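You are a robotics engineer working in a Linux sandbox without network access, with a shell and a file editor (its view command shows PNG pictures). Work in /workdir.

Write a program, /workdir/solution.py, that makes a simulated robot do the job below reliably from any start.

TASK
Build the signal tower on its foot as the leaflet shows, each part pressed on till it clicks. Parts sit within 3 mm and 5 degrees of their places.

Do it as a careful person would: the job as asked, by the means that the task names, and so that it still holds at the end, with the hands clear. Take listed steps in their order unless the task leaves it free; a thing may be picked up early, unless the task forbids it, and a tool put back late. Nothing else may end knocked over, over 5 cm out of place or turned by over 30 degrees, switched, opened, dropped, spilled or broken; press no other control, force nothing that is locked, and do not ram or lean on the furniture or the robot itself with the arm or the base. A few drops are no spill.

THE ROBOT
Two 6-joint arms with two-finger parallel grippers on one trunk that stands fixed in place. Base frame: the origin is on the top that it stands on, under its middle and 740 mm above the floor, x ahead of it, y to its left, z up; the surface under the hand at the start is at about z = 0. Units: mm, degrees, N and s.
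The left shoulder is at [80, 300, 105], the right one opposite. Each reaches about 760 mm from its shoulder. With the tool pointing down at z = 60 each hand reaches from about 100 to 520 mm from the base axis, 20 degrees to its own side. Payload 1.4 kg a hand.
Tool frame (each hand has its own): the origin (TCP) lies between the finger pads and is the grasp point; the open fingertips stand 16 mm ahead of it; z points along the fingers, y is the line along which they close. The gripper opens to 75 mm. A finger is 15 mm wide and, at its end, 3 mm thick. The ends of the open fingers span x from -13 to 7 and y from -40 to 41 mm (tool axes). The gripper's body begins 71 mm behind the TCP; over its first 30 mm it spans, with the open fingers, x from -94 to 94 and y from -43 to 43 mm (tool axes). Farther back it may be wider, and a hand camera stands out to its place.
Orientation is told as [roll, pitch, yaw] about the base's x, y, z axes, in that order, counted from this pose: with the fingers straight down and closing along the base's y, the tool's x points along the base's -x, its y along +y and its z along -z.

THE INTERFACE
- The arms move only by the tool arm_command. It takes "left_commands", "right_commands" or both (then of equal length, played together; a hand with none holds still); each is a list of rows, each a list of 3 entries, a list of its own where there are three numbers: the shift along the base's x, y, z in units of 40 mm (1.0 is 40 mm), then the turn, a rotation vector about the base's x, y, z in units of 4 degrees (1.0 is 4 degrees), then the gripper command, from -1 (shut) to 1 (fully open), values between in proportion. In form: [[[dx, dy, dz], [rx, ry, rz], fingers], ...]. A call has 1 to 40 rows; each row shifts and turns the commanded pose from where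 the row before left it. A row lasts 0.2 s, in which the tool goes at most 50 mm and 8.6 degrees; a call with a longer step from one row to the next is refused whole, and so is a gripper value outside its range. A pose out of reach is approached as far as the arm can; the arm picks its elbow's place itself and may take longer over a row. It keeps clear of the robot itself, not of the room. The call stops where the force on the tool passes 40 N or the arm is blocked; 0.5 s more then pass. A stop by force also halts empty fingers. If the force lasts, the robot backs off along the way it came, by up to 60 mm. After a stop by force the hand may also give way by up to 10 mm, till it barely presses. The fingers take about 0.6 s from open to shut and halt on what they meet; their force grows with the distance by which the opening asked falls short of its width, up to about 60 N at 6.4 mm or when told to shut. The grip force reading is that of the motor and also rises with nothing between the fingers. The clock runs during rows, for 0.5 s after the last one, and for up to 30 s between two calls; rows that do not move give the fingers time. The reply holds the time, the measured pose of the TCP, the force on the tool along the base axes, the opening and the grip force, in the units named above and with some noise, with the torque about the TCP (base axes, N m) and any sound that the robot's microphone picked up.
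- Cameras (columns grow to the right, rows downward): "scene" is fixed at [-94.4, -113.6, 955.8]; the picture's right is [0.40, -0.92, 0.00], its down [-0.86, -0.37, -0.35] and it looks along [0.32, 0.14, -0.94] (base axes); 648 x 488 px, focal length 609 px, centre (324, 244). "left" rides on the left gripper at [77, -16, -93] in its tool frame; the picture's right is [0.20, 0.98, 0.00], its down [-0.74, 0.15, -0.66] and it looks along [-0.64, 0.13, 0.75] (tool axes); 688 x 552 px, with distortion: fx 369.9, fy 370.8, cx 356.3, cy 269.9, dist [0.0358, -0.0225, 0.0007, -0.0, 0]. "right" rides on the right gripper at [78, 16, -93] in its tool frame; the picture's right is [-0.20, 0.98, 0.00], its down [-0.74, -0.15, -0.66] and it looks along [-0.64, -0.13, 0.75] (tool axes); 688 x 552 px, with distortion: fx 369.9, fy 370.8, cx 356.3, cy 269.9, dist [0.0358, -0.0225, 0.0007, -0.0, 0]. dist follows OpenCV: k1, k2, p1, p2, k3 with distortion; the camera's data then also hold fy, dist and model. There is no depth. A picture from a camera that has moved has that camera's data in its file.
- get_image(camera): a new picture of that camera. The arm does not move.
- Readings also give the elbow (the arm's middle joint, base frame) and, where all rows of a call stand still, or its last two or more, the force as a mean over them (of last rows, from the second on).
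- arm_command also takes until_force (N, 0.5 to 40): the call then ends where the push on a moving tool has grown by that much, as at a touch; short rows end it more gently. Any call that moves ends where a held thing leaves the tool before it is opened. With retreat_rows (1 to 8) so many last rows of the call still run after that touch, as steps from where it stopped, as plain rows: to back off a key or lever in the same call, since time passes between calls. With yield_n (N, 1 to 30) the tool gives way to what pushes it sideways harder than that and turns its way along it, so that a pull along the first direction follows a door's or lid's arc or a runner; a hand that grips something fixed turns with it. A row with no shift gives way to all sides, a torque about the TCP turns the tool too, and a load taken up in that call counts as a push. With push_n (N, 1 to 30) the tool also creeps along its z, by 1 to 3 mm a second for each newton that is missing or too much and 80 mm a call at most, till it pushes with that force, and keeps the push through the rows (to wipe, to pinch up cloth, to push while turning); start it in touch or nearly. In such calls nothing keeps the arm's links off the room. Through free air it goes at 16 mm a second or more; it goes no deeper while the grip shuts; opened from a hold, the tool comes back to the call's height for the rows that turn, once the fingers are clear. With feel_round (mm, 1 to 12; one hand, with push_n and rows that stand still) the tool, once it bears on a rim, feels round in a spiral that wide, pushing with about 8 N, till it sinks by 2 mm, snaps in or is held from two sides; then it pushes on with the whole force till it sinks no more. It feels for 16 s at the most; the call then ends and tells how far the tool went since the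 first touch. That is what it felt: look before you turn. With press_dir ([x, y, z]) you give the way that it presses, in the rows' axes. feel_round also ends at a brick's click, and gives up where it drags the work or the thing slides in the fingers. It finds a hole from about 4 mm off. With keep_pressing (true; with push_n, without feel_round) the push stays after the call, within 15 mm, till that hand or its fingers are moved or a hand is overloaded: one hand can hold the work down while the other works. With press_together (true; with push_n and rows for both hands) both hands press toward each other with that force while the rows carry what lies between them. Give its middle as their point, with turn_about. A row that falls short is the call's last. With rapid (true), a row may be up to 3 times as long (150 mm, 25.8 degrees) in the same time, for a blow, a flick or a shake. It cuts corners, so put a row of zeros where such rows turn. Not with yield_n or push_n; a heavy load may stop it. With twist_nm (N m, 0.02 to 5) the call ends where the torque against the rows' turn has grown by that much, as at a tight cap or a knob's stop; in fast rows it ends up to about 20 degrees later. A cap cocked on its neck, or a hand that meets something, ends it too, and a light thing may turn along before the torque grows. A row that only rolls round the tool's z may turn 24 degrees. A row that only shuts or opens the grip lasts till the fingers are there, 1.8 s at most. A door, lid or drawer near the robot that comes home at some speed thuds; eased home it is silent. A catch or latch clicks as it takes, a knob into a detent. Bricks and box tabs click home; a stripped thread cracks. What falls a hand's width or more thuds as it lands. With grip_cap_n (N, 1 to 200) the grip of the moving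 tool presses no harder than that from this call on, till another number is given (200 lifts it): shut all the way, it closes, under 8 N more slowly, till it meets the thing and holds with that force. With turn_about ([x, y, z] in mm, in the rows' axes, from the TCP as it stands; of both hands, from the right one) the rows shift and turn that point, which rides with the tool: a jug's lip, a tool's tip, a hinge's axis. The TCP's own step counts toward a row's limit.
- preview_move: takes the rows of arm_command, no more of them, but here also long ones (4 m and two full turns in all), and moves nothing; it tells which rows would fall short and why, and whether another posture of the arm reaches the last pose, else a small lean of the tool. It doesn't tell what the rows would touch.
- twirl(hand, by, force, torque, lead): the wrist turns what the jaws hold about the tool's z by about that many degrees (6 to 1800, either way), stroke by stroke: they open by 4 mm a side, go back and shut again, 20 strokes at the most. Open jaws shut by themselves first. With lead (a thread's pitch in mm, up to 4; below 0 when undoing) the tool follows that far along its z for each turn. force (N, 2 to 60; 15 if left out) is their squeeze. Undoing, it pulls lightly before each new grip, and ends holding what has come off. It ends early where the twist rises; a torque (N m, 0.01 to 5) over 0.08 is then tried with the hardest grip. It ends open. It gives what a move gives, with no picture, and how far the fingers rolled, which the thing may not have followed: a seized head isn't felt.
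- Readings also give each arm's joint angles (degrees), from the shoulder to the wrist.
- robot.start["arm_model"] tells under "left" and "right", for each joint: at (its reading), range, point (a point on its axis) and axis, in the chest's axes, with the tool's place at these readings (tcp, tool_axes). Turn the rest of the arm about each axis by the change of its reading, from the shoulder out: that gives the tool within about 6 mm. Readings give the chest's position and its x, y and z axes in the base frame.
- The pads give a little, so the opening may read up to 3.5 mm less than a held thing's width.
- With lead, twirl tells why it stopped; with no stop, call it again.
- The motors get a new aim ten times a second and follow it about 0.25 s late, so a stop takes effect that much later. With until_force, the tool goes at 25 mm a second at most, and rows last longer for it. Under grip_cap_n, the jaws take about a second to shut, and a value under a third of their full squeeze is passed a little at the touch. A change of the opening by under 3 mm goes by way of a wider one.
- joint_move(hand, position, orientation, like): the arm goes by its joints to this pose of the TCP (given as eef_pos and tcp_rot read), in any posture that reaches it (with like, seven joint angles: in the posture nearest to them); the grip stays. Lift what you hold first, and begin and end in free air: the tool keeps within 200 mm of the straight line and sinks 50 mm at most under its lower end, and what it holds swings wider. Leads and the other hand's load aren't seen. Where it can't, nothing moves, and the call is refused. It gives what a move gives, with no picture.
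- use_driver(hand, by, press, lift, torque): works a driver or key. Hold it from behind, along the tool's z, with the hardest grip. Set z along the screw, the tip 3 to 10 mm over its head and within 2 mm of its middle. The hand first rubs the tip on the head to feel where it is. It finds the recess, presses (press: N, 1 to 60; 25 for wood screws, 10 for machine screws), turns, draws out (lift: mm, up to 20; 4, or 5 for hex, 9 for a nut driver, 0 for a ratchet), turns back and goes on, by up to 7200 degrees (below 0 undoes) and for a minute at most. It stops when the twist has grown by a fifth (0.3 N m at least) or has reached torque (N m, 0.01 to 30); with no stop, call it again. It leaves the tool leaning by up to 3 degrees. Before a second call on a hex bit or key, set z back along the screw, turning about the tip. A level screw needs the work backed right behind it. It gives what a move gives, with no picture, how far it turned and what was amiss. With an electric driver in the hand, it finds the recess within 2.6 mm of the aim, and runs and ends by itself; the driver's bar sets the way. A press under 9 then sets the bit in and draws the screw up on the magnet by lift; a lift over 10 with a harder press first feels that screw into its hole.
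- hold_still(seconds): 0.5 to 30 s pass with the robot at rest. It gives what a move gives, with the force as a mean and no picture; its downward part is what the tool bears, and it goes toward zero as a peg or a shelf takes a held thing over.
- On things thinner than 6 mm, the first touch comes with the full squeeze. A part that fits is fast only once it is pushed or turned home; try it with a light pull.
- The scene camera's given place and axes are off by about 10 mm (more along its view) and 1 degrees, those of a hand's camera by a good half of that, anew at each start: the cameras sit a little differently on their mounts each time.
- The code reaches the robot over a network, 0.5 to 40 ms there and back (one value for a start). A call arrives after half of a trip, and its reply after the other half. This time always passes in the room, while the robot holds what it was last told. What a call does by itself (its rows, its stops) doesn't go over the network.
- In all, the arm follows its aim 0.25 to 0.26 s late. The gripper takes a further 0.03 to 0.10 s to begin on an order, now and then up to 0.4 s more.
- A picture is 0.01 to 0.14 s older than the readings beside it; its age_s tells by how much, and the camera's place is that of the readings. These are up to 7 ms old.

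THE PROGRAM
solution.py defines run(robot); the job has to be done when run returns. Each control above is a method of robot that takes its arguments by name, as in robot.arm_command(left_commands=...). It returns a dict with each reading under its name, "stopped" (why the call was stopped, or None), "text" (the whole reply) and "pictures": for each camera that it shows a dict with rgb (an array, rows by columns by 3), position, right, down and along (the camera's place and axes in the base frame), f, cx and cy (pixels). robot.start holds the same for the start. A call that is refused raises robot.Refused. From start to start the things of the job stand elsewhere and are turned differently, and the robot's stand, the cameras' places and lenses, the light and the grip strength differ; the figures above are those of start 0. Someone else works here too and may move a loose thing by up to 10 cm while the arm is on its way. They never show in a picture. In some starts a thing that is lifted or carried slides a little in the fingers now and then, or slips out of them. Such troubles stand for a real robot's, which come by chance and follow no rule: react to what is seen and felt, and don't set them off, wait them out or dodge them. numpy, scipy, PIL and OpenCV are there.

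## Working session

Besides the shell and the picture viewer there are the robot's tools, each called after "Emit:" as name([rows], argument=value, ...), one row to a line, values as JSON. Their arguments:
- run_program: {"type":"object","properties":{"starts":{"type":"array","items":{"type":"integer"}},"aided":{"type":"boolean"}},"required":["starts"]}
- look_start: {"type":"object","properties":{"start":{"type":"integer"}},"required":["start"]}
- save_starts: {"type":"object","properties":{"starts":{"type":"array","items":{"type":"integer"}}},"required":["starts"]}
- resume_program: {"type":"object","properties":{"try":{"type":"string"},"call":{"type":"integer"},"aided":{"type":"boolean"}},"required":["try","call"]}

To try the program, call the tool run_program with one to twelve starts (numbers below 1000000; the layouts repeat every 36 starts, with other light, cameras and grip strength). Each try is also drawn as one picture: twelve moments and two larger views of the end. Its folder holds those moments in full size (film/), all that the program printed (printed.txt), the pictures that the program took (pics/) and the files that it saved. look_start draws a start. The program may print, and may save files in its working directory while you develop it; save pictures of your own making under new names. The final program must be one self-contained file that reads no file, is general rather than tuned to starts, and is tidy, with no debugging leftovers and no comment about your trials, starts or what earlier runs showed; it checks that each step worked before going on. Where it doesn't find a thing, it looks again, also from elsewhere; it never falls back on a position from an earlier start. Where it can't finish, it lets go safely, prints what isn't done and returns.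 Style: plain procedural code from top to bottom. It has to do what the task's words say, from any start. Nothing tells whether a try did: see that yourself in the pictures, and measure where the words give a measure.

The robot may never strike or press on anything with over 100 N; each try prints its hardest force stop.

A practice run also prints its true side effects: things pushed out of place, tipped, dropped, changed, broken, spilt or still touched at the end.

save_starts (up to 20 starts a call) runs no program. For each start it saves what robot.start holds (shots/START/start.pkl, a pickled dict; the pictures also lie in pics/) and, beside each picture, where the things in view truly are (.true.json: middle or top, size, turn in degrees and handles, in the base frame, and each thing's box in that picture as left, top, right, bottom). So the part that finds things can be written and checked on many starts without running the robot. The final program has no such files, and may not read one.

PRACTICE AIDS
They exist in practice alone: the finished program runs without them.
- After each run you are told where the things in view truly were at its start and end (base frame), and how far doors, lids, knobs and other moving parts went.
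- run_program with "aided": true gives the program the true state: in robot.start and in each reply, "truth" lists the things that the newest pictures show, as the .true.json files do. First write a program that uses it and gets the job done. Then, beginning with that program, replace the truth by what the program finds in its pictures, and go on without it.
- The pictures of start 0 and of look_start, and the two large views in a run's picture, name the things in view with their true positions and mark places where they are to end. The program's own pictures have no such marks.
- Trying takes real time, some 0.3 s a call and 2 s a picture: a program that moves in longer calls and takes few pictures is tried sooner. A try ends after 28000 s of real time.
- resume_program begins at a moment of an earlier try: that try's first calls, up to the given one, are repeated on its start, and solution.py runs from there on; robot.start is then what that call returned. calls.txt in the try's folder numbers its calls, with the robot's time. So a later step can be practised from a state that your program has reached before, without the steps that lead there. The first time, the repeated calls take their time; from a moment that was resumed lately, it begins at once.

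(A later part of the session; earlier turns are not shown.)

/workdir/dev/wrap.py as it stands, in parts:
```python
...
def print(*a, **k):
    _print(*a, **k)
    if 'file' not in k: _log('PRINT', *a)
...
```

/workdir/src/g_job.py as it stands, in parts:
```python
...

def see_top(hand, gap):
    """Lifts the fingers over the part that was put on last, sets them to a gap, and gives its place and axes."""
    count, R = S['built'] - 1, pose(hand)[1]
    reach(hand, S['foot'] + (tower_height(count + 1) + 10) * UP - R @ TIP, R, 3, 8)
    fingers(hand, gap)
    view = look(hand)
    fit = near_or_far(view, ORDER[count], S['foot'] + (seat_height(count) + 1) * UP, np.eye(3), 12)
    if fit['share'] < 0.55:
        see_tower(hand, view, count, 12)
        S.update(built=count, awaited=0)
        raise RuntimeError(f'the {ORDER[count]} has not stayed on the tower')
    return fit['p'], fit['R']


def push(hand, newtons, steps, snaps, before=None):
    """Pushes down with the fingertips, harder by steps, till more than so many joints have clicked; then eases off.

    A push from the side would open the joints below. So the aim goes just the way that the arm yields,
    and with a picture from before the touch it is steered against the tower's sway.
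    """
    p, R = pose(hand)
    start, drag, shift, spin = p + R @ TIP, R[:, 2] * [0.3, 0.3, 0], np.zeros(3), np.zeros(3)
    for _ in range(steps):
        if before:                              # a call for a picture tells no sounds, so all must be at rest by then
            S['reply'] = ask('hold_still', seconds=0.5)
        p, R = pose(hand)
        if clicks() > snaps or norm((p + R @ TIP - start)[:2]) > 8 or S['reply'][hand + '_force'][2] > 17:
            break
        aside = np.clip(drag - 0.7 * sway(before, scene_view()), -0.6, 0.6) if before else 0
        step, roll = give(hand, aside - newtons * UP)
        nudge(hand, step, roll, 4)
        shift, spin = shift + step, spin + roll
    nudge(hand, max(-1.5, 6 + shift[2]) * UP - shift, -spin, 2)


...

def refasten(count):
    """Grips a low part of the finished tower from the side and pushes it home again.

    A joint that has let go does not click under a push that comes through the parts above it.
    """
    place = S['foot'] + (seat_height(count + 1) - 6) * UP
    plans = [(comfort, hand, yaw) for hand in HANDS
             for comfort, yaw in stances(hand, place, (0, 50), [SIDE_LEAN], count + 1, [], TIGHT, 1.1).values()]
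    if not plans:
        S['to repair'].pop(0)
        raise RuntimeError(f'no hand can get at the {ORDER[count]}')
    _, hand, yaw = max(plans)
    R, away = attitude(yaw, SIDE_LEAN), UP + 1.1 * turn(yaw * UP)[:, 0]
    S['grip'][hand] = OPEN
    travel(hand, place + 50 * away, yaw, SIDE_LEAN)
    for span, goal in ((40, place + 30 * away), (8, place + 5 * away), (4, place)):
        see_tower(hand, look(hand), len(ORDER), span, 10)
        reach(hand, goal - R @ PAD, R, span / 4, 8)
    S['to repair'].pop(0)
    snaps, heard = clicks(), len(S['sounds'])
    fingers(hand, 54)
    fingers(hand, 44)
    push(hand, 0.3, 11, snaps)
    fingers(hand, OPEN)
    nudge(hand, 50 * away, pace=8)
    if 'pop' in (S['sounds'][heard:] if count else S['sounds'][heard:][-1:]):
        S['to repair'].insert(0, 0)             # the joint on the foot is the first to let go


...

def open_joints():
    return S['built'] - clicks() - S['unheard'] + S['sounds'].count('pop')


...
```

Emit:
run_program(starts=[316,282,284,252,264,266,272,274,276,278,286,287])

```text
start 316: the program ran to its end; ended at 444 s after 374 calls; force stops 0; side effects: none; picture: runs/061_start316/film.png
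truly, at the start (base frame, mm): black terminal base middle [389.0, 22.0, 15.0], turned -80.0 degrees; green lamp unit middle [295.0, -275.0, 19.0], turned 57.0 degrees; green lens middle [326.0, 151.0, 19.0], turned 179.0 degrees; yellow lamp unit middle [285.0, 231.0, 19.0], turned 69.0 degrees; yellow lens middle [220.0, -43.0, 19.0], turned 73.0 degrees; red lamp unit middle [106.0, 12.0, 19.0], turned 19.0 degrees; red lens middle [385.0, -208.0, 19.0], turned 33.0 degrees; grey buzzer middle [127.0, -95.0, 14.0], turned 116.0 degrees; white top cap middle [252.0, 95.0, 9.0], turned -77.0 degrees; orange finger pin middle [320.0, 305.0, 24.0], turned -90.0 degrees; orange finger pin middle [320.0, 345.0, 24.0], turned -90.0 degrees; orange finger pin middle [320.0, 385.0, 24.0], turned -90.0 degrees; orange finger pin middle [320.0, 425.0, 24.0], turned -90.0 degrees; brass air fitting middle [225.0, 362.0, 20.0], turned -90.0 degrees; brass air fitting middle [225.0, 408.0, 20.0], turned -90.0 degrees; leaflet middle [549.0, 570.0, 133.0], turned -90.0 degrees
truly, at the end (base frame, mm): black terminal base middle [280.0, -130.0, 41.0], turned -88.0 degrees; green lamp unit middle [280.0, -130.0, 69.0], turned 89.0 degrees; green lens middle [280.0, -130.0, 81.0], turned 176.0 degrees; yellow lamp unit middle [280.0, -130.0, 113.0], turned 9.0 degrees; yellow lens middle [280.0, -130.0, 125.0], turned 74.0 degrees; red lamp unit middle [280.0, -130.0, 158.0], turned -116.0 degrees; red lens middle [280.0, -130.0, 169.0], turned 55.0 degrees; grey buzzer middle [280.0, -130.0, 196.0], turned 113.0 degrees; white top cap middle [280.0, -130.0, 213.0], turned -104.0 degrees; brass air fitting middle [225.0, 362.0, 20.0], turned -90.0 degrees; brass air fitting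 middle [225.0, 408.0, 20.0], turned -90.0 degrees; orange finger pin middle [320.0, 385.0, 24.0], turned -90.0 degrees; orange finger pin middle [320.0, 345.0, 24.0], turned -90.0 degrees; orange finger pin middle [320.0, 425.0, 24.0], turned -90.0 degrees; orange finger pin middle [320.0, 305.0, 24.0], turned -90.0 degrees; leaflet middle [549.0, 570.0, 133.0], turned -90.0 degrees
the black base is not where it was
[220] heard: snap, pop
the tower is built
END built 9 snaps 10 pops 1 calls 374 pics 115 real 1018 cpu 88

start 282: the program ran to its end; ended at 406 s after 373 calls; force stops 0; side effects: none; picture: runs/061_start282/film.png
truly, at the start (base frame, mm): black terminal base middle [219.0, 56.0, 15.0], turned -103.0 degrees; green lamp unit middle [207.0, -94.0, 19.0], turned 96.0 degrees; green lens middle [204.0, 205.0, 19.0], turned 104.0 degrees; yellow lamp unit middle [345.0, 94.0, 19.0], turned 6.0 degrees; yellow lens middle [272.0, -188.0, 19.0], turned -1.0 degrees; red lamp unit middle [292.0, 188.0, 19.0], turned -63.0 degrees; red lens middle [385.0, -58.0, 19.0], turned 151.0 degrees; grey buzzer middle [285.0, -289.0, 14.0], turned 173.0 degrees; white top cap middle [100.0, -23.0, 9.0], turned 103.0 degrees; orange finger pin middle [320.0, 405.0, 24.0], turned -90.0 degrees; orange finger pin middle [320.0, 445.0, 24.0], turned -90.0 degrees; brass air fitting middle [225.0, 508.0, 20.0], turned -90.0 degrees; leaflet middle [582.0, -7.0, 133.0], turned -91.0 degrees; leaflet middle [549.0, 670.0, 133.0], turned -90.0 degrees
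truly, at the end (base frame, mm): black terminal base middle [280.0, -30.0, 41.0], turned -103.0 degrees; green lamp unit middle [280.0, -30.0, 69.0], turned 93.0 degrees; green lens middle [280.0, -30.0, 81.0], turned 37.0 degrees; yellow lamp unit middle [280.0, -30.0, 113.0], turned -14.0 degrees; yellow lens middle [280.0, -30.0, 125.0], turned 35.0 degrees; red lamp unit middle [280.0, -30.0, 158.0], turned -95.0 degrees; red lens middle [280.0, -30.0, 169.0], turned 88.0 degrees; grey buzzer middle [280.0, -30.0, 196.0], turned -113.0 degrees; white top cap middle [280.0, -30.0, 213.0], turned -1.0 degrees; orange finger pin middle [320.0, 405.0, 24.0], turned -90.0 degrees; orange finger pin middle [320.0, 445.0, 24.0], turned -90.0 degrees; orange finger pin middle [320.0, 485.0, 24.0], turned -90.0 degrees; brass air fitting middle [225.0, 508.0, 20.0], turned -90.0 degrees; leaflet middle [549.0, 670.0, 133.0], turned -90.0 degrees; leaflet middle [582.0, -7.0, 133.0], turned -91.0 degrees
the tower is built
END built 9 snaps 9 pops 0 calls 373 pics 114 real 954 cpu 80

start 284: the program ran to its end; ended at 435 s after 393 calls; force stops 0; side effects: none; picture: runs/061_start284/film.png
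truly, at the start (base frame, mm): black terminal base middle [100.0, -99.0, 15.0], turned -3.0 degrees; green lamp unit middle [353.0, -219.0, 19.0], turned -3.0 degrees; green lens middle [176.0, 190.0, 19.0], turned 137.0 degrees; yellow lamp unit middle [348.0, 188.0, 19.0], turned 13.0 degrees; yellow lens middle [422.0, -46.0, 19.0], turned -95.0 degrees; red lamp unit middle [204.0, 370.0, 19.0], turned -179.0 degrees; red lens middle [241.0, -122.0, 19.0], turned 164.0 degrees; grey buzzer middle [313.0, 62.0, 14.0], turned 82.0 degrees; white top cap middle [191.0, 11.0, 9.0], turned -16.0 degrees; orange finger pin middle [320.0, 405.0, 24.0], turned -90.0 degrees; orange finger pin middle [320.0, 445.0, 24.0], turned -90.0 degrees; leaflet middle [572.0, 14.0, 133.0], turned -92.0 degrees; leaflet middle [549.0, 670.0, 133.0], turned -90.0 degrees
truly, at the end (base frame, mm): black terminal base middle [280.0, -30.0, 41.0], turned 40.0 degrees; green lamp unit middle [280.0, -30.0, 69.0], turned 34.0 degrees; green lens middle [280.0, -30.0, 81.0], turned 83.0 degrees; yellow lamp unit middle [280.0, -30.0, 113.0], turned -19.0 degrees; yellow lens middle [280.0, -30.0, 125.0], turned -78.0 degrees; red lamp unit middle [280.0, -30.0, 158.0], turned 56.0 degrees; red lens middle [280.0, -30.0, 169.0], turned 141.0 degrees; grey buzzer middle [280.0, -30.0, 196.0], turned 114.0 degrees; white top cap middle [280.0, -30.0, 213.0], turned -22.0 degrees; orange finger pin middle [320.0, 405.0, 24.0], turned -90.0 degrees; orange finger pin middle [320.0, 445.0, 24.0], turned -90.0 degrees; brass air fitting middle [225.0, 508.0, 20.0], turned -90.0 degrees; leaflet middle [549.0, 670.0, 133.0], turned -90.0 degrees; leaflet middle [572.0, 14.0, 133.0], turned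 -92.0 degrees
[302] heard: pop
the tower is built
END built 9 snaps 10 pops 1 calls 393 pics 111 real 997 cpu 83

start 252: the program ran to its end; ended at 448 s after 392 calls; force stops 0; side effects: none; picture: runs/061_start252/film.png
truly, at the start (base frame, mm): black terminal base middle [314.0, 103.0, 15.0], turned 6.0 degrees; green lamp unit middle [34.0, -101.0, 19.0], turned -60.0 degrees; green lens middle [271.0, 300.0, 19.0], turned -11.0 degrees; yellow lamp unit middle [98.0, 41.0, 19.0], turned 122.0 degrees; yellow lens middle [270.0, 189.0, 19.0], turned 150.0 degrees; red lamp unit middle [168.0, -102.0, 19.0], turned 132.0 degrees; red lens middle [240.0, -188.0, 19.0], turned 45.0 degrees; grey buzzer middle [355.0, -85.0, 14.0], turned -179.0 degrees; white top cap middle [115.0, 165.0, 9.0], turned 162.0 degrees; leaflet middle [523.0, -130.0, 133.0], turned -88.0 degrees; brass air fitting middle [175.0, 462.0, 20.0], turned -90.0 degrees; leaflet middle [499.0, 670.0, 133.0], turned -90.0 degrees
truly, at the end (base frame, mm): black terminal base middle [230.0, -30.0, 41.0], turned -21.0 degrees; green lamp unit middle [230.0, -30.0, 69.0], turned -144.0 degrees; green lens middle [230.0, -30.0, 81.0], turned -105.0 degrees; yellow lamp unit middle [230.0, -30.0, 113.0], turned -144.0 degrees; yellow lens middle [230.0, -30.0, 125.0], turned 99.0 degrees; red lamp unit middle [230.0, -30.0, 158.0], turned 159.0 degrees; red lens middle [230.0, -30.0, 169.0], turned 101.0 degrees; grey buzzer middle [230.0, -30.0, 196.0], turned -153.0 degrees; white top cap middle [230.0, -30.0, 213.0], turned 92.0 degrees; orange finger pin middle [270.0, 405.0, 24.0], turned -90.0 degrees; orange finger pin middle [270.0, 445.0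, 24.0], turned -90.0 degrees; orange finger pin middle [270.0, 485.0, 24.0], turned -90.0 degrees; leaflet middle [523.0, -130.0, 133.0], turned -88.0 degrees; leaflet middle [499.0, 670.0, 133.0], turned -90.0 degrees
[347] heard: pop
[361] heard: pop
[373] heard: pop
the tower is built
END built 9 snaps 12 pops 3 calls 392 pics 117 real 1056 cpu 85

start 264: the program ran to its end; ended at 490 s after 426 calls; force stops 0; side effects: none; picture: runs/061_start264/film.png
truly, at the start (base frame, mm): black terminal base middle [185.0, 224.0, 15.0], turned -148.0 degrees; green lamp unit middle [137.0, -241.0, 19.0], turned 2.0 degrees; green lens middle [-1.0, 141.0, 19.0], turned 143.0 degrees; yellow lamp unit middle [279.0, 221.0, 19.0], turned -100.0 degrees; yellow lens middle [350.0, -174.0, 19.0], turned 56.0 degrees; red lamp unit middle [118.0, -34.0, 19.0], turned 70.0 degrees; red lens middle [261.0, -203.0, 19.0], turned -89.0 degrees; grey buzzer middle [104.0, -120.0, 14.0], turned 159.0 degrees; white top cap middle [280.0, 83.0, 9.0], turned -134.0 degrees; orange finger pin middle [270.0, 355.0, 24.0], turned -90.0 degrees; orange finger pin middle [270.0, 395.0, 24.0], turned -90.0 degrees; brass air fitting middle [175.0, 458.0, 20.0], turned -90.0 degrees; leaflet middle [528.0, -24.0, 133.0], turned -87.0 degrees; leaflet middle [499.0, 620.0, 133.0], turned -90.0 degrees
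truly, at the end (base frame, mm): black terminal base middle [230.0, -80.0, 41.0], turned 134.0 degrees; green lamp unit middle [230.0, -80.0, 69.0], turned -53.0 degrees; green lens middle [230.0, -80.0, 81.0], turned 146.0 degrees; yellow lamp unit middle [230.0, -80.0, 113.0], turned -161.0 degrees; yellow lens middle [230.0, -80.0, 125.0], turned 84.0 degrees; red lamp unit middle [230.0, -80.0, 158.0], turned 45.0 degrees; red lens middle [230.0, -80.0, 169.0], turned -29.0 degrees; grey buzzer middle [230.0, -80.0, 196.0], turned -179.0 degrees; white top cap middle [230.0, -80.0, 213.0], turned -154.0 degrees; orange finger pin middle [270.0, 355.0, 24.0], turned -90.0 degrees; orange finger pin middle [270.0, 395.0, 24.0], turned -90.0 degrees; orange finger pin middle [270.0, 435.0, 24.0], turned -90.0 degrees; brass air fitting middle [175.0, 412.0, 20.0], turned -90.0 degrees; orange finger pin middle [270.0, 475.0, 24.0], turned -90.0 degrees; brass air fitting middle [175.0, 458.0, 20.0], turned -90.0 degrees; leaflet middle [499.0, 620.0, 133.0], turned -90.0 degrees
[56] right hand out of reach, approached as far as the arm can: row 1 (row 1: the arm would meet the robot's body; short by 3.0 mm and 1.0 degrees)
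the right arm stopped: out of reach
[58] right hand out of reach, approached as far as the arm can: row 2 (row 2: the arm would meet the robot's body; short by 9.0 mm and 0.0 degrees)
[264] heard: pop
[383] heard: pop
the tower is built
END built 9 snaps 11 pops 2 calls 426 pics 122 real 1153 cpu 91

start 266: the program ran to its end; ended at 502 s after 415 calls; force stops 0; side effects: none; picture: runs/061_start266/film.png
truly, at the start (base frame, mm): black terminal base middle [260.0, -123.0, 15.0], turned 2.0 degrees; green lamp unit middle [155.0, -251.0, 19.0], turned -67.0 degrees; green lens middle [173.0, 250.0, 19.0], turned 112.0 degrees; yellow lamp unit middle [175.0, 110.0, 19.0], turned 43.0 degrees; yellow lens middle [353.0, 35.0, 19.0], turned -136.0 degrees; red lamp unit middle [350.0, -52.0, 19.0], turned -36.0 degrees; red lens middle [245.0, -243.0, 19.0], turned 64.0 degrees; grey buzzer middle [338.0, -223.0, 14.0], turned 132.0 degrees; white top cap middle [116.0, -110.0, 9.0], turned -130.0 degrees; leaflet middle [522.0, -85.0, 133.0], turned -94.0 degrees; orange finger pin middle [270.0, 485.0, 24.0], turned -90.0 degrees; orange finger pin middle [270.0, 525.0, 24.0], turned -90.0 degrees; brass air fitting middle [175.0, 462.0, 20.0], turned -90.0 degrees; brass air fitting middle [175.0, 508.0, 20.0], turned -90.0 degrees; leaflet middle [499.0, 670.0, 133.0], turned -90.0 degrees
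truly, at the end (base frame, mm): black terminal base middle [230.0, -30.0, 41.0], turned 21.0 degrees; green lamp unit middle [230.0, -30.0, 69.0], turned 8.0 degrees; green lens middle [230.0, -30.0, 81.0], turned 26.0 degrees; yellow lamp unit middle [230.0, -30.0, 113.0], turned 26.0 degrees; yellow lens middle [230.0, -30.0, 125.0], turned -139.0 degrees; red lamp unit middle [230.0, -30.0, 158.0], turned -19.0 degrees; red lens middle [230.0, -30.0, 169.0], turned 51.0 degrees; grey buzzer middle [230.0, -30.0, 196.0], turned 174.0 degrees; white top cap middle [230.0, -30.0, 213.0], turned -79.0 degrees; brass air fitting middle [175.0, 508.0, 20.0], turned -90.0 degrees; leaflet middle [522.0, -85.0, 133.0], turned -94.0 degrees; leaflet middle [499.0, 670.0, 133.0], turned -90.0 degrees
[23] stopped in row 5 (left hand): the held thing left the tool; the commanded pose is now the measured one
the black base slipped out of the fingers
[37] left hand out of reach, approached as far as the arm can: row 3 (row 3: the arm would meet the other arm; short by 13.0 mm and 0.0 degrees)
the left arm stopped: out of reach
[81] left hand out of reach, approached as far as the arm can: row 3 (row 3: the arm would meet the other arm; short by 12.0 mm and 0.0 degrees)
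the left arm stopped: out of reach
[290] heard: snap, pop
the tower is built
END built 9 snaps 10 pops 1 calls 415 pics 124 real 1072 cpu 94

start 272: the program ran to its end; ended at 477 s after 418 calls; force stops 0; side effects: none; picture: runs/061_start272/film.png
truly, at the start (base frame, mm): black terminal base middle [229.0, 83.0, 15.0], turned 98.0 degrees; green lamp unit middle [255.0, -315.0, 19.0], turned 160.0 degrees; green lens middle [354.0, 260.0, 19.0], turned -25.0 degrees; yellow lamp unit middle [196.0, 298.0, 19.0], turned -34.0 degrees; yellow lens middle [252.0, -133.0, 19.0], turned -162.0 degrees; red lamp unit middle [326.0, 79.0, 19.0], turned 108.0 degrees; red lens middle [139.0, -148.0, 19.0], turned 114.0 degrees; grey buzzer middle [377.0, -41.0, 14.0], turned 17.0 degrees; white top cap middle [172.0, -41.0, 9.0], turned 125.0 degrees; orange finger pin middle [320.0, 405.0, 24.0], turned -90.0 degrees; orange finger pin middle [320.0, 445.0, 24.0], turned -90.0 degrees; orange finger pin middle [320.0, 485.0, 24.0], turned -90.0 degrees; brass air fitting middle [225.0, 462.0, 20.0], turned -90.0 degrees; brass air fitting middle [225.0, 508.0, 20.0], turned -90.0 degrees; leaflet middle [536.0, 33.0, 133.0], turned -88.0 degrees; leaflet middle [549.0, 670.0, 133.0], turned -90.0 degrees
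truly, at the end (base frame, mm): black terminal base middle [280.0, -30.0, 41.0], turned 94.0 degrees; green lamp unit middle [280.0, -30.0, 69.0], turned -113.0 degrees; green lens middle [280.0, -30.0, 81.0], turned -72.0 degrees; yellow lamp unit middle [280.0, -30.0, 113.0], turned -134.0 degrees; yellow lens middle [280.0, -30.0, 125.0], turned 180.0 degrees; red lamp unit middle [280.0, -30.0, 158.0], turned 150.0 degrees; red lens middle [280.0, -30.0, 169.0], turned 149.0 degrees; grey buzzer middle [280.0, -30.0, 196.0], turned -5.0 degrees; white top cap middle [280.0, -30.0, 213.0], turned 138.0 degrees; orange finger pin middle [320.0, 405.0, 24.0], turned -90.0 degrees; leaflet middle [536.0, 33.0, 133.0], turned -88.0 degrees
[295] heard: snap, pop
[382] heard: pop
[402] heard: snap, pop
the tower is built
END built 9 snaps 12 pops 3 calls 418 pics 125 real 1093 cpu 92

start 274: the program ran to its end; ended at 424 s after 376 calls; force stops 0; side effects: none; picture: runs/061_start274/film.png
truly, at the start (base frame, mm): black terminal base middle [331.0, 123.0, 15.0], turned -178.0 degrees; green lamp unit middle [187.0, -315.0, 19.0], turned 170.0 degrees; green lens middle [151.0, -173.0, 19.0], turned 75.0 degrees; yellow lamp unit middle [104.0, 93.0, 19.0], turned 71.0 degrees; yellow lens middle [396.0, 46.0, 19.0], turned -106.0 degrees; red lamp unit middle [60.0, -105.0, 19.0], turned 93.0 degrees; red lens middle [383.0, -197.0, 19.0], turned -131.0 degrees; grey buzzer middle [291.0, -321.0, 14.0], turned 165.0 degrees; white top cap middle [296.0, -26.0, 9.0], turned -40.0 degrees; orange finger pin middle [320.0, 305.0, 24.0], turned -90.0 degrees; orange finger pin middle [320.0, 345.0, 24.0], turned -90.0 degrees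; orange finger pin middle [320.0, 385.0, 24.0], turned -90.0 degrees; orange finger pin middle [320.0, 425.0, 24.0], turned -90.0 degrees; leaflet middle [570.0, -158.0, 133.0], turned -85.0 degrees; leaflet middle [549.0, 570.0, 133.0], turned -90.0 degrees
truly, at the end (base frame, mm): black terminal base middle [280.0, -130.0, 41.0], turned 152.0 degrees; green lamp unit middle [280.0, -130.0, 69.0], turned -109.0 degrees; green lens middle [280.0, -130.0, 81.0], turned 105.0 degrees; yellow lamp unit middle [280.0, -130.0, 113.0], turned -20.0 degrees; yellow lens middle [280.0, -130.0, 125.0], turned -98.0 degrees; red lamp unit middle [280.0, -130.0, 158.0], turned -1.0 degrees; red lens middle [280.0, -130.0, 169.0], turned -112.0 degrees; grey buzzer middle [280.0, -130.0, 196.0], turned -140.0 degrees; white top cap middle [280.0, -130.0, 213.0], turned 39.0 degrees; brass air fitting middle [225.0, 362.0, 20.0], turned -90.0 degrees; orange finger pin middle [320.0, 385.0, 24.0], turned -90.0 degrees; orange finger pin middle [320.0, 345.0, 24.0], turned -90.0 degrees; orange finger pin middle [320.0, 425.0, 24.0], turned -90.0 degrees; orange finger pin middle [320.0, 305.0, 24.0], turned -90.0 degrees; leaflet middle [570.0, -158.0, 133.0], turned -85.0 degrees; leaflet middle [549.0, 570.0, 133.0], turned -90.0 degrees
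[254] heard: snap, pop
the tower is built
END built 9 snaps 10 pops 1 calls 376 pics 112 real 991 cpu 81

start 276: the program ran to its end; ended at 472 s after 401 calls; force stops 0; side effects: none; picture: runs/061_start276/film.png
truly, at the start (base frame, mm): black terminal base middle [252.0, 230.0, 15.0], turned 3.0 degrees; green lamp unit middle [147.0, -86.0, 19.0], turned 48.0 degrees; green lens middle [352.0, 386.0, 19.0], turned 28.0 degrees; yellow lamp unit middle [153.0, 241.0, 19.0], turned 51.0 degrees; yellow lens middle [349.0, -132.0, 19.0], turned -138.0 degrees; red lamp unit middle [375.0, 293.0, 19.0], turned -11.0 degrees; red lens middle [224.0, -241.0, 19.0], turned 98.0 degrees; grey buzzer middle [269.0, -88.0, 14.0], turned 176.0 degrees; white top cap middle [153.0, 398.0, 9.0], turned 5.0 degrees; leaflet middle [560.0, 152.0, 133.0], turned -84.0 degrees; orange finger pin middle [320.0, 545.0, 24.0], turned -90.0 degrees; orange finger pin middle [320.0, 585.0, 24.0], turned -90.0 degrees; brass air fitting middle [225.0, 562.0, 20.0], turned -90.0 degrees
truly, at the end (base frame, mm): black terminal base middle [280.0, 70.0, 41.0], turned -55.0 degrees; green lamp unit middle [280.0, 70.0, 69.0], turned 81.0 degrees; green lens middle [280.0, 70.0, 81.0], turned -20.0 degrees; yellow lamp unit middle [280.0, 70.0, 113.0], turned 72.0 degrees; yellow lens middle [280.0, 70.0, 125.0], turned -130.0 degrees; red lamp unit middle [280.0, 70.0, 158.0], turned -57.0 degrees; red lens middle [280.0, 70.0, 169.0], turned 73.0 degrees; grey buzzer middle [280.0, 70.0, 196.0], turned -172.0 degrees; white top cap middle [280.0, 70.0, 213.0], turned -57.0 degrees; leaflet middle [560.0, 152.0, 133.0], turned -84.0 degrees
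the white cap has been moved
the yellow lens is not where it was
the tower is built
END built 9 snaps 9 pops 0 calls 401 pics 129 real 1065 cpu 106

start 278: the program ran to its end; ended at 479 s after 420 calls; force stops 0; side effects: none; picture: runs/061_start278/film.png
truly, at the start (base frame, mm): black terminal base middle [374.0, 41.0, 15.0], turned -31.0 degrees; green lamp unit middle [170.0, -306.0, 19.0], turned 18.0 degrees; green lens middle [172.0, 150.0, 19.0], turned 136.0 degrees; yellow lamp unit middle [211.0, -92.0, 19.0], turned 96.0 degrees; yellow lens middle [367.0, -157.0, 19.0], turned 179.0 degrees; red lamp unit middle [256.0, 7.0, 19.0], turned -65.0 degrees; red lens middle [176.0, -214.0, 19.0], turned 134.0 degrees; grey buzzer middle [358.0, -260.0, 14.0], turned 100.0 degrees; white top cap middle [174.0, 21.0, 9.0], turned 3.0 degrees; orange finger pin middle [320.0, 305.0, 24.0], turned -90.0 degrees; leaflet middle [529.0, -263.0, 133.0], turned -87.0 degrees; orange finger pin middle [320.0, 345.0, 24.0], turned -90.0 degrees; orange finger pin middle [320.0, 385.0, 24.0], turned -90.0 degrees; orange finger pin middle [320.0, 425.0, 24.0], turned -90.0 degrees; brass air fitting middle [225.0, 362.0, 20.0], turned -90.0 degrees; leaflet middle [549.0, 570.0, 133.0], turned -90.0 degrees
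truly, at the end (base frame, mm): black terminal base middle [280.0, -130.0, 41.0], turned -41.0 degrees; green lamp unit middle [280.0, -130.0, 69.0], turned 107.0 degrees; green lens middle [280.0, -130.0, 81.0], turned 96.0 degrees; yellow lamp unit middle [280.0, -130.0, 113.0], turned 72.0 degrees; yellow lens middle [280.0, -130.0, 125.0], turned -93.0 degrees; red lamp unit middle [280.0, -130.0, 158.0], turned -55.0 degrees; red lens middle [280.0, -130.0, 169.0], turned 167.0 degrees; grey buzzer middle [280.0, -130.0, 196.0], turned 133.0 degrees; white top cap middle [280.0, -130.0, 213.0], turned -32.0 degrees; brass air fitting middle [225.0, 362.0, 20.0], turned -90.0 degrees; orange finger pin middle [320.0, 385.0, 24.0], turned -90.0 degrees; orange finger pin middle [320.0, 345.0, 24.0], turned -90.0 degrees; brass air fitting middle [225.0, 408.0, 20.0], turned -90.0 degrees; orange finger pin middle [320.0, 425.0, 24.0], turned -90.0 degrees; orange finger pin middle [320.0, 305.0, 24.0], turned -90.0 degrees; leaflet middle [529.0, -263.0, 133.0], turned -87.0 degrees
the green lamp is not where it was
the tower is built
END built 9 snaps 9 pops 0 calls 420 pics 126 real 1045 cpu 90

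start 286: the program ran to its end; ended at 455 s after 409 calls; force stops 0; side effects: none; picture: runs/061_start286/film.png
truly, at the start (base frame, mm): black terminal base middle [55.0, 475.0, 15.0], turned 61.0 degrees; green lamp unit middle [135.0, 17.0, 19.0], turned -35.0 degrees; green lens middle [203.0, 222.0, 19.0], turned -157.0 degrees; yellow lamp unit middle [174.0, 337.0, 19.0], turned -22.0 degrees; yellow lens middle [333.0, 36.0, 19.0], turned -2.0 degrees; red lamp unit middle [214.0, -62.0, 19.0], turned -78.0 degrees; red lens middle [167.0, -172.0, 19.0], turned 40.0 degrees; grey buzzer middle [353.0, 157.0, 14.0], turned 68.0 degrees; white top cap middle [348.0, 249.0, 9.0], turned -22.0 degrees; leaflet middle [526.0, 172.0, 133.0], turned -84.0 degrees; orange finger pin middle [270.0, 555.0, 24.0], turned -90.0 degrees; orange finger pin middle [270.0, 595.0, 24.0], turned -90.0 degrees; orange finger pin middle [270.0, 635.0, 24.0], turned -90.0 degrees; brass air fitting middle [175.0, 612.0, 20.0], turned -90.0 degrees; orange finger pin middle [270.0, 675.0, 24.0], turned -90.0 degrees; brass air fitting middle [175.0, 658.0, 20.0], turned -90.0 degrees
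truly, at the end (base frame, mm): black terminal base middle [230.0, 120.0, 41.0], turned -106.0 degrees; green lamp unit middle [230.0, 120.0, 69.0], turned 9.0 degrees; green lens middle [230.0, 120.0, 81.0], turned -116.0 degrees; yellow lamp unit middle [230.0, 120.0, 113.0], turned -27.0 degrees; yellow lens middle [230.0, 120.0, 125.0], turned -50.0 degrees; red lamp unit middle [230.0, 120.0, 158.0], turned -55.0 degrees; red lens middle [230.0, 120.0, 169.0], turned 116.0 degrees; grey buzzer middle [230.0, 120.0, 196.0], turned 92.0 degrees; white top cap middle [230.0, 120.0, 213.0], turned -59.0 degrees; brass air fitting middle [175.0, 612.0, 20.0], turned -90.0 degrees; orange finger pin middle [270.0, 635.0, 24.0], turned -90.0 degrees; brass air fitting middle [175.0, 658.0, 20.0], turned -90.0 degrees; leaflet middle [526.0, 172.0, 133.0], turned -84.0 degrees; orange finger pin middle [270.0, 675.0, 24.0], turned -90.0 degrees
[284] heard: pop
the tower is built
END built 9 snaps 10 pops 1 calls 409 pics 120 real 1053 cpu 88

start 287: the program ran to its end; ended at 516 s after 431 calls; force stops 0; side effects: none; picture: runs/061_start287/film.png
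truly, at the start (base frame, mm): black terminal base middle [274.0, -48.0, 15.0], turned 143.0 degrees; green lamp unit middle [108.0, -134.0, 19.0], turned 28.0 degrees; green lens middle [94.0, 54.0, 19.0], turned 104.0 degrees; yellow lamp unit middle [173.0, 326.0, 19.0], turned 70.0 degrees; yellow lens middle [185.0, 56.0, 19.0], turned -92.0 degrees; red lamp unit middle [308.0, 320.0, 19.0], turned 8.0 degrees; red lens middle [398.0, -127.0, 19.0], turned -48.0 degrees; grey buzzer middle [227.0, -204.0, 14.0], turned -159.0 degrees; white top cap middle [352.0, 217.0, 9.0], turned -111.0 degrees; leaflet middle [586.0, 90.0, 133.0], turned -90.0 degrees; brass air fitting middle [225.0, 562.0, 20.0], turned -90.0 degrees; orange finger pin middle [320.0, 625.0, 24.0], turned -90.0 degrees; brass air fitting middle [225.0, 608.0, 20.0], turned -90.0 degrees
truly, at the end (base frame, mm): black terminal base middle [280.0, 70.0, 41.0], turned 154.0 degrees; green lamp unit middle [280.0, 70.0, 69.0], turned 98.0 degrees; green lens middle [280.0, 70.0, 81.0], turned -144.0 degrees; yellow lamp unit middle [280.0, 70.0, 113.0], turned -169.0 degrees; yellow lens middle [280.0, 70.0, 125.0], turned -119.0 degrees; red lamp unit middle [280.0, 70.0, 158.0], turned -42.0 degrees; red lens middle [280.0, 70.0, 169.0], turned 3.0 degrees; grey buzzer middle [280.0, 70.0, 196.0], turned -173.0 degrees; white top cap middle [280.0, 70.0, 213.0], turned -141.0 degrees; orange finger pin middle [320.0, 505.0, 24.0], turned -90.0 degrees; brass air fitting middle [225.0, 562.0, 20.0], turned -90.0 degrees; leaflet middle [586.0, 90.0, 133.0], turned -90.0 degrees
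[234] heard: snap, pop
the red lens is not where it was
[400] heard: pop
[413] heard: pop
the tower is built
END built 9 snaps 12 pops 3 calls 431 pics 127 real 1172 cpu 94
```

```bash
cd /workdir && python3 dev/t60.py 061; for r in runs/061_*; do echo $r $(grep -hE "(mv|hold).*heard.*pop" $r/log.txt | sed 's/^\(\[[0-9]*\]\).*heard:/\1/' | tr '\n' ' ') '| built9 at' $(grep -h "STEP built 9" $r/log.txt | head -1 | cut -d' ' -f1) '| refasten' $(grep -h "REFASTEN" $r/log.txt | tr '\n' ' '); done
```

```text
1 l 1/17 1/9 1/22 4/16 2/15 1/20 2/21 3/20 1/17
1 r 2/21 1/20 1/22
2 l 1/15 1/20 3/19
2 r 1/34 1/-20 1/-7 1/21 2/11 2/19 1/22 1/15 1/20
3 l 1/18 1/21 2/11 2/21 2/14 1/20 0/20 3/20 2/29 0/24
3 r 2/20 1/19
4 l 2/27 1/20 0/13 1/15 1/31 1/21 1/21 2/20 1/20 0/28
4 r 1/22 1/23
5 l 2/17 2/25 2/20 2/28 1/33
5 r 2/21 1/25 2/20 2/25 2/9 1/23 1/25
6 l 1/26 0/16 1/27 1/21 2/20 1/26!
6 r 1/28 2/31 1/22 2/25 1/19 2/35!
7 l 1/37 2/34!
7 r 1/18 1/31! 2/34! 1/21 2/20! 1/34 1/37 1/30 1/31 2/19
8 l 2/31! 1/36! 2/24
8 r 1/23 2/20 2/31 2/20 1/34 2/24 1/31 1/32 3/18
9 l 13/34 12/31 12/36 15/25 12/35
9 r 13/33! 13/36 13/36 11/40 14/24 12/37 14/25
runs/061_start252 [347] pop [361] pop [373] pop | built9 at [300] | refasten [348] REFASTEN 0 [363] REFASTEN 0 [375] REFASTEN 0
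runs/061_start264 [264] pop [383] pop | built9 at [322] | refasten [371] REFASTEN 0 [385] REFASTEN 0 [410] REFASTEN 1
runs/061_start266 [290] snap, pop | built9 at [354] | refasten [400] REFASTEN 0
runs/061_start272 [295] snap, pop [382] pop [402] snap, pop | built9 at [318] | refasten [366] REFASTEN 0 [384] REFASTEN 0 [405] REFASTEN 0
runs/061_start274 [254] snap, pop | built9 at [309] | refasten [359] REFASTEN 0
runs/061_start276 | built9 at [357] | refasten
runs/061_start278 | built9 at [367] | refasten
runs/061_start282 | built9 at [326] | refasten
runs/061_start284 [302] pop | built9 at [325] | refasten [371] REFASTEN 0
runs/061_start286 [284] pop | built9 at [339] | refasten [394] REFASTEN 0
runs/061_start287 [234] snap, pop [400] pop [413] pop | built9 at [345] | refasten [390] REFASTEN 0 [402] REFASTEN 0 [415] REFASTEN 0
runs/061_start316 [220] snap, pop | built9 at [309] | refasten [361] REFASTEN 0
```

```bash
cd /workdir && grep -n STIFFNESS_OF_JOINTS dev/src_v6/a_head.py src/a_head.py; grep -n "^TIP\|^PAD" dev/src_v6/a_head.py src/a_head.py; python3 - <<'EOF'
s=open('/workdir/dev/src_v6/g_job.py').read()
i=s.index('def see_top'); j=s.index('def push')
print(s[i:j])
i=s.index('def refasten'); j=s.index('def open_joints')
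print(s[i:j])
EOF
for x in "316 214 221" "266 283 291" "272 288 296" "274 247 255" "287 227 235" "264 257 265" "284 295 303" "286 277 285"; do set -- $x; echo "== $1"; W=140 dev/lg 061_start$1 $2 $3 'pic |held|tower err|PRINT|STEP|FASTEN|SEE_TOP|locate' | tail -n +2; done
```

```text
dev/src_v6/a_head.py:50:STIFFNESS_OF_JOINTS = np.array([40, 40, 40, 1, 1, 1])
src/a_head.py:50:STIFFNESS_OF_JOINTS = 9000 * np.array([40, 40, 40, 1, 1, 1])        # N mm / rad
dev/src_v6/a_head.py:54:PAD = np.array([-1, 0, 17.0])                   # the middle of the fingertips, in the tool frame
dev/src_v6/a_head.py:55:TIP = np.array([3, 0, 17.0])                    # their edge that is lowest when they lean
src/a_head.py:54:PAD = np.array([-1, 0, 17.0])                   # the middle of the fingertips, in the tool frame
src/a_head.py:55:TIP = np.array([3, 0, 17.0])                    # their edge that is lowest when they lean
def see_top(hand, gap):
    """Lifts the fingers over the part that was put on last, sets them to a gap, and gives its place and axes."""
    count, R = S['built'] - 1, pose(hand)[1]
    reach(hand, S['foot'] + (tower_height(count + 1) + 10) * UP - R @ TIP, R, 3, 8)
    fingers(hand, gap)
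    view, (p, R) = look(hand), pose(hand)
    fit = near_or_far(view, ORDER[count], S['foot'] + (seat_height(count) + 1) * UP, np.eye(3), 12)
    if fit['share'] < 0.55:
        see_tower(hand, view, count, 12)
        S.update(built=count, awaited=0)
        raise RuntimeError(f'the {ORDER[count]} has not stayed on the tower')
    see_tower(hand, without_part(view, ORDER[count], fit), count, 8)
    p_new, R_new = pose(hand)
    return p_new + R_new @ R.T @ (fit['p'] - p), R_new @ R.T @ fit['R']



def refasten(count):
    """Grips a low part of the finished tower from the side and pushes it home again.

    A joint that has let go does not click under a push that comes through the parts above it.
    """
    place = S['foot'] + (seat_height(count + 1) - 6) * UP
    plans = [(comfort, hand, yaw) for hand in HANDS
             for comfort, yaw in stances(hand, place, (0, 50), [SIDE_LEAN], count + 1, [], TIGHT, 1.1).values()]
    if not plans:
        S['to repair'].pop(0)
        raise RuntimeError(f'no hand can get at the {ORDER[count]}')
    _, hand, yaw = max(plans)
    R, away = attitude(yaw, SIDE_LEAN), UP + 1.1 * turn(yaw * UP)[:, 0]
    S['grip'][hand] = OPEN
    travel(hand, place + 50 * away, yaw, SIDE_LEAN)
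    for span, goal in ((40, place + 30 * away), (8, place + 5 * away), (4, place)):
        see_tower(hand, look(hand), len(ORDER), span, 10)
        reach(hand, goal - R @ PAD, R, span / 4, 8)
    S['to repair'].pop(0)
    snaps, heard = clicks(), len(S['sounds'])
    fingers(hand, 54)
    fingers(hand, 44)
    push(hand, 20, snaps)
    fingers(hand, OPEN)
    nudge(hand, 50 * away, pace=8)
    if 'pop' in (S['sounds'][heard:] if count else S['sounds'][heard:][-1:]):
        S['to repair'].insert(0, 0)             # the joint on the foot is the first to let go


def fasten(hand):
    """Presses the part that was put on last till it clicks; takes it up again if it sits askew or will not click."""
    count, name = S['built'] - 1, ORDER[S['built'] - 1]
    place, axes = see_top(hand, 33 if name.endswith('lens') else 0)
    off = place - S['foot'] - seat_height(count) * UP
    if S['presses'] < 2 and tilt_of(axes) < 5 and norm(off[:2]) < 4.5 and off[2] < 8:
        S['presses'] += 1
        press(hand, place + kind_of(name)['height'] * axes[:, 2])
        return
    fingers(hand, OPEN)
    (p, R), height = pose(hand), 0.6 * kind_of(name)['rise']
    reach(hand, np.r_[(place + height * axes[:, 2] - R @ PAD)[:2], p[2]], R)
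    grasp(hand, name, place, axes, R, height)
    S.update(built=count, awaited=0)
    nudge(hand, (tower_height(count) - seat_height(count) + 20) * UP, pace=3)
    raise RuntimeError(f'the {name} did not sit right')



== 316
[215]    pic right
[215]   locate (12, 6.0) share 0.88 12.6 d [0.1,-0.4,0.4] tilt [-0.0,-0.1]
[215] PRESS right red lamp [287.5,-128.5,177.4]
[216]    mv r 2 [1.9,-1.1,-4.6] > [277.6,-129.1,200.0] [2.7,-36.2,35.6] F [0.5,1.3,1.4] g 0.0
[217]    mv r 1 [0.6,0.9,0.5] > [277.7,-128.3,199.6] [2.7,-36.1,35.7] F [-1.1,-0.9,-2.3] g 0.0
[218]    mv r 2 [0.0,0.0,-2.4] > [278.5,-128.0,198.3] [2.7,-36.2,35.8] F [0.8,0.1,1.5] g 0.0
[218] PUSH right 3 7 5 None
[219]    mv r 3 [-6.7,-5.4,-5.7] > [277.4,-129.3,197.0] [2.6,-35.8,35.8] F [1.1,1.0,4.6] g 0.0
[220]    mv r 3 [-6.6,-5.3,-5.5] > [276.5,-129.3,195.3] [2.4,-35.4,36.0] F [1.8,0.0,4.2] g 0.0 heard: snap, pop
[220] PRINT [220] heard: snap, pop
[221]    mv r 10 [13.3,10.8,9.7] > [277.9,-127.2,196.9] [2.5,-36.1,36.1] F [0.5,0.2,0.1] g 0.0
== 266
[284]    pic right
[284]   locate (12, 6.0) share 0.79 11.8 d [0.3,-0.6,0.2] tilt [-0.8,-0.5]
[284] PRESS right red lens [230.6,-31.2,188.1]
[285]    mv r 2 [-1.6,-0.3,-4.2] > [225.3,-25.3,214.9] [2.0,-34.9,56.8] F [1.3,1.8,0.4] g 33.1
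[286]    mv r 1 [0.9,0.7,0.4] > [225.3,-25.2,214.9] [2.0,-34.9,56.8] F [-0.9,-0.3,-0.2] g 33.1
[287]    mv r 1 [0.9,0.6,0.4] > [226.0,-25.0,214.9] [2.0,-34.9,56.7] F [-0.9,-1.5,-1.4] g 33.1
[288]    mv r 2 [0.0,0.0,-2.9] > [225.8,-25.3,212.6] [2.0,-34.9,56.7] F [1.1,2.2,2.4] g 33.1
[288] PUSH right 3 7 6 None
[289]    mv r 3 [-4.2,-7.1,-5.4] > [224.5,-27.2,211.6] [1.9,-34.7,56.8] F [1.4,1.7,4.4] g 33.1
[290]    mv r 3 [-4.1,-7.1,-5.3] > [224.8,-28.0,210.1] [1.9,-34.4,56.7] F [-1.6,0.7,4.8] g 33.1 heard: snap, pop
[290] PRINT [290] heard: snap, pop
[291]    mv r 10 [8.3,14.2,9.2] > [226.3,-24.7,211.8] [1.8,-35.3,56.8] F [-0.2,-1.5,-2.2] g 33.1
== 272
[288] STEP built 8 snaps 7 pops 0
[288] FASTEN left
[288] SEE_TOP left 0
[289]    mv l 4 [1.6,-1.8,26.8] > [284.1,-36.8,245.1] [2.3,-32.6,-56.9] F [-2.7,2.7,-4.0] g 66.0
[290]    mv l 3 [0.0,0.0,0.0] > [284.2,-36.2,244.4] [2.2,-32.3,-56.8] F [-0.6,0.9,-1.8] g 0.0
[291]    pic left
[291]   locate (12, 6.0) share 0.86 10.3 d [-0.2,0.3,0.7] tilt [-0.3,0.2]
[291] PRESS left grey buzzer [283.1,-31.7,210.7]
[292]    mv l 2 [-0.6,-0.7,-4.4] > [283.2,-35.8,239.4] [2.3,-31.8,-56.9] F [1.6,-2.7,2.7] g 0.0
[293]    mv l 2 [0.0,0.0,-2.9] > [283.1,-36.3,236.9] [2.3,-31.9,-56.9] F [2.2,-3.1,2.7] g 0.0
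[293] PUSH left 3 7 7 None
[294]    mv l 3 [-4.2,5.9,-4.9] > [281.3,-34.8,236.1] [2.3,-31.4,-57.1] F [-0.9,1.7,-0.6] g 0.0
[295]    mv l 3 [-4.1,5.8,-4.8] > [279.9,-32.0,234.1] [2.4,-30.8,-57.0] F [-1.3,2.0,2.6] g 0.0 heard: snap, pop
[295] PRINT [295] heard: snap, pop
[296]    mv l 9 [8.2,-11.6,8.2] > [282.0,-36.2,237.0] [2.4,-31.9,-57.1] F [-1.5,3.1,-2.8] g 0.0
== 274
[247] STEP built 7 snaps 6 pops 0
[247] FASTEN right
[247] SEE_TOP right 33
[248]    mv r 5 [2.3,2.2,31.9] > [282.0,-128.5,216.8] [-0.2,-21.5,38.1] F [-1.4,-1.3,-2.0] g 65.7
[249]    mv r 3 [0.0,0.0,0.0] > [281.7,-129.5,215.7] [-0.2,-21.4,38.0] F [0.1,1.0,2.2] g 32.7
[250]    pic right
[250]   locate (12, 6.0) share 0.91 14.3 d [0.0,-0.9,0.3] tilt [-0.3,0.2]
[250] PRESS right red lens [286.5,-124.4,188.3]
[251]    mv r 2 [1.4,2.5,-3.3] > [282.5,-127.0,213.5] [-0.2,-21.4,38.3] F [0.6,-0.6,1.3] g 32.7
[252]    mv r 3 [0.0,0.0,-4.6] > [281.9,-126.3,208.7] [-0.2,-21.2,38.4] F [2.8,1.2,2.4] g 32.8
[252] PUSH right 3 7 6 None
[253]    mv r 2 [-3.2,-2.5,-2.0] > [281.7,-126.3,208.3] [-0.2,-20.6,38.2] F [-0.6,-1.2,-1.6] g 32.8
[254]    mv r 2 [-3.1,-2.4,-2.0] > [280.5,-127.7,206.9] [-0.2,-20.4,38.2] F [1.5,1.1,6.0] g 32.7 heard: snap, pop
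[254] PRINT [254] heard: snap, pop
[255]    mv r 5 [6.3,4.9,6.0] > [282.9,-126.2,210.5] [-0.3,-21.0,38.2] F [-1.4,-1.3,-1.5] g 32.7
== 287
[227] STEP built 6 snaps 5 pops 0
[227] FASTEN left
[227] SEE_TOP left 0
[228]    mv l 5 [1.4,-2.5,39.4] > [281.9,67.7,206.9] [0.2,-25.9,-46.2] F [-1.9,3.4,-2.7] g 66.1
[229]    mv l 2 [-0.4,1.4,-2.2] > [280.6,70.4,203.3] [0.2,-25.4,-46.0] F [1.3,-1.8,2.1] g 66.1
[230]    mv l 3 [0.0,0.0,0.0] > [280.6,69.6,203.8] [0.2,-25.7,-46.1] F [-0.8,1.5,-1.0] g 0.0
[231]    pic left
[231]   locate (12, 6.0) share 0.81 12.0 d [0.4,-0.4,-0.1] tilt [0.1,-0.3]
[231] PRESS left red lamp [283.2,73.5,176.9]
[232]    mv l 2 [2.8,-2.3,-4.2] > [283.0,68.4,200.6] [0.2,-25.5,-46.0] F [0.0,0.3,0.4] g 0.0
[233]    mv l 3 [0.0,0.0,-4.5] > [284.2,67.1,196.1] [0.2,-25.6,-45.9] F [1.3,-2.2,3.4] g 0.0
[233] PUSH left 3 7 5 None
[234]    mv l 2 [-3.9,4.0,-3.0] > [283.5,67.4,194.7] [0.1,-25.5,-46.0] F [-0.3,0.2,2.6] g 0.0 heard: snap, pop
[234] PRINT [234] heard: snap, pop
[235]    mv l 5 [3.9,-4.0,6.0] > [284.5,67.4,198.3] [0.2,-25.5,-45.8] F [0.3,-0.4,0.3] g 0.0
== 264
[258]    mv r 3 [0.0,0.0,0.0] > [229.3,-77.6,217.4] [-0.4,-31.3,53.5] F [0.8,1.3,0.7] g 32.7
[259]    pic right
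[259]   locate (12, 6.0) share 0.82 12.6 d [0.9,0.2,0.2] tilt [-0.5,-0.2]
[259] PRESS right red lens [233.7,-79.3,188.2]
[260]    mv r 2 [1.8,1.9,-3.8] > [229.2,-77.0,214.6] [-0.4,-31.1,53.5] F [-0.4,-0.2,0.8] g 32.7
[261]    mv r 2 [1.3,0.9,-0.7] > [230.3,-76.4,213.9] [-0.4,-30.9,53.4] F [-0.3,-1.4,-1.2] g 32.7
[262]    mv r 2 [0.0,0.0,-3.8] > [232.1,-74.7,209.8] [-0.4,-31.3,53.4] F [0.5,0.9,3.7] g 32.7
[262] PUSH right 3 7 6 None
[263]    mv r 3 [-4.4,-5.8,-4.2] > [231.1,-75.6,208.3] [-0.5,-31.2,53.4] F [0.7,0.0,5.8] g 32.7 heard: snap
[264]    mv r 5 [4.4,5.8,6.0] > [232.1,-73.5,209.8] [-0.5,-31.1,53.5] F [-1.0,-2.2,-1.9] g 32.7 heard: pop
[264] PRINT [264] heard: pop
[265]    mv r 4 [0.0,0.0,12.0] > [233.6,-73.7,222.1] [-0.5,-31.2,53.3] F [-1.4,-0.4,-2.1] g 32.7
[265] STEP built 7 snaps 7 pops 1
[265] SEARCH ['grey buzzer']
== 284
[295] STEP built 8 snaps 7 pops 0
[295] FASTEN left
[295] SEE_TOP left 0
[296]    mv l 4 [2.6,-2.2,25.7] > [273.7,-31.8,241.2] [-3.4,-37.4,-55.5] F [-1.2,2.4,-2.9] g 65.7
[297]    mv l 3 [0.0,0.0,0.0] > [274.2,-32.2,241.4] [-3.4,-37.0,-55.5] F [0.6,0.4,-0.1] g 0.0
[298]    pic left
[298]   locate (12, 6.0) share 0.86 9.8 d [0.7,0.2,-0.1] tilt [-0.4,0.2]
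[298] PRESS left grey buzzer [283.4,-41.8,209.9]
[299]    mv l 2 [1.0,0.4,-5.5] > [274.6,-30.9,235.1] [-3.4,-36.4,-55.4] F [1.4,-2.5,1.9] g 0.0
[300]    mv l 2 [0.0,0.0,-2.7] > [274.4,-32.1,232.5] [-3.4,-36.6,-55.5] F [1.6,-1.8,3.5] g 0.0
[300] PUSH left 3 7 7 None
[301]    mv l 3 [-4.4,7.2,-6.5] > [272.9,-28.4,230.8] [-3.3,-36.2,-55.4] F [-1.0,-0.2,1.8] g 0.0 heard: snap
[302]    mv l 6 [4.4,-7.2,6.0] > [273.7,-31.5,231.5] [-3.3,-36.7,-55.5] F [-0.7,1.0,-1.8] g 0.0 heard: pop
[302] PRINT [302] heard: pop
[303]    mv l 4 [0.0,0.0,12.0] > [273.4,-31.4,243.4] [-3.4,-37.1,-55.5] F [-1.9,2.7,-3.4] g 0.0
[303] STEP built 8 snaps 8 pops 1
[303] SEARCH ['white cap']
== 286
[277]   locate (12, 6.0) share 0.87 13.3 d [-0.2,0.3,0.7] tilt [-0.4,0.1]
[277] PRESS left red lens [232.3,123.2,188.7]
[278]    mv l 2 [0.1,0.6,-5.2] > [230.9,119.6,212.8] [1.7,-35.6,-47.9] F [0.1,-0.6,2.2] g 33.1
[279]    mv l 1 [0.3,-1.0,0.9] > [229.9,118.6,212.6] [1.6,-35.5,-48.1] F [-0.4,0.8,-1.7] g 33.1
[280]    mv l 1 [1.0,-0.3,1.0] > [231.2,118.5,213.6] [1.6,-35.7,-47.9] F [-0.3,1.1,-2.6] g 33.1
[281]    mv l 2 [0.0,0.0,-3.1] > [231.3,118.4,211.2] [1.6,-35.6,-47.9] F [0.1,0.4,2.8] g 33.1
[281] PUSH left 3 7 6 None
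[282]    mv l 3 [-5.8,6.1,-5.3] > [229.8,119.4,209.7] [1.6,-35.2,-48.0] F [1.1,-0.6,3.8] g 33.1
[283]    mv l 3 [-5.7,6.0,-5.1] > [229.2,121.3,208.1] [1.3,-34.5,-47.7] F [-0.7,-0.4,5.0] g 33.1 heard: snap
[284]    mv l 10 [11.6,-12.0,8.9] > [233.0,117.5,209.6] [1.4,-35.5,-47.7] F [-1.0,-0.3,-0.6] g 33.1 heard: pop
[284] PRINT [284] heard: pop
[285]    mv l 4 [0.0,0.0,12.0] > [233.1,117.1,221.8] [1.4,-36.1,-47.8] F [-0.2,1.0,-1.8] g 33.1
[285] STEP built 7 snaps 7 pops 1
[285] SEARCH ['grey buzzer']
```

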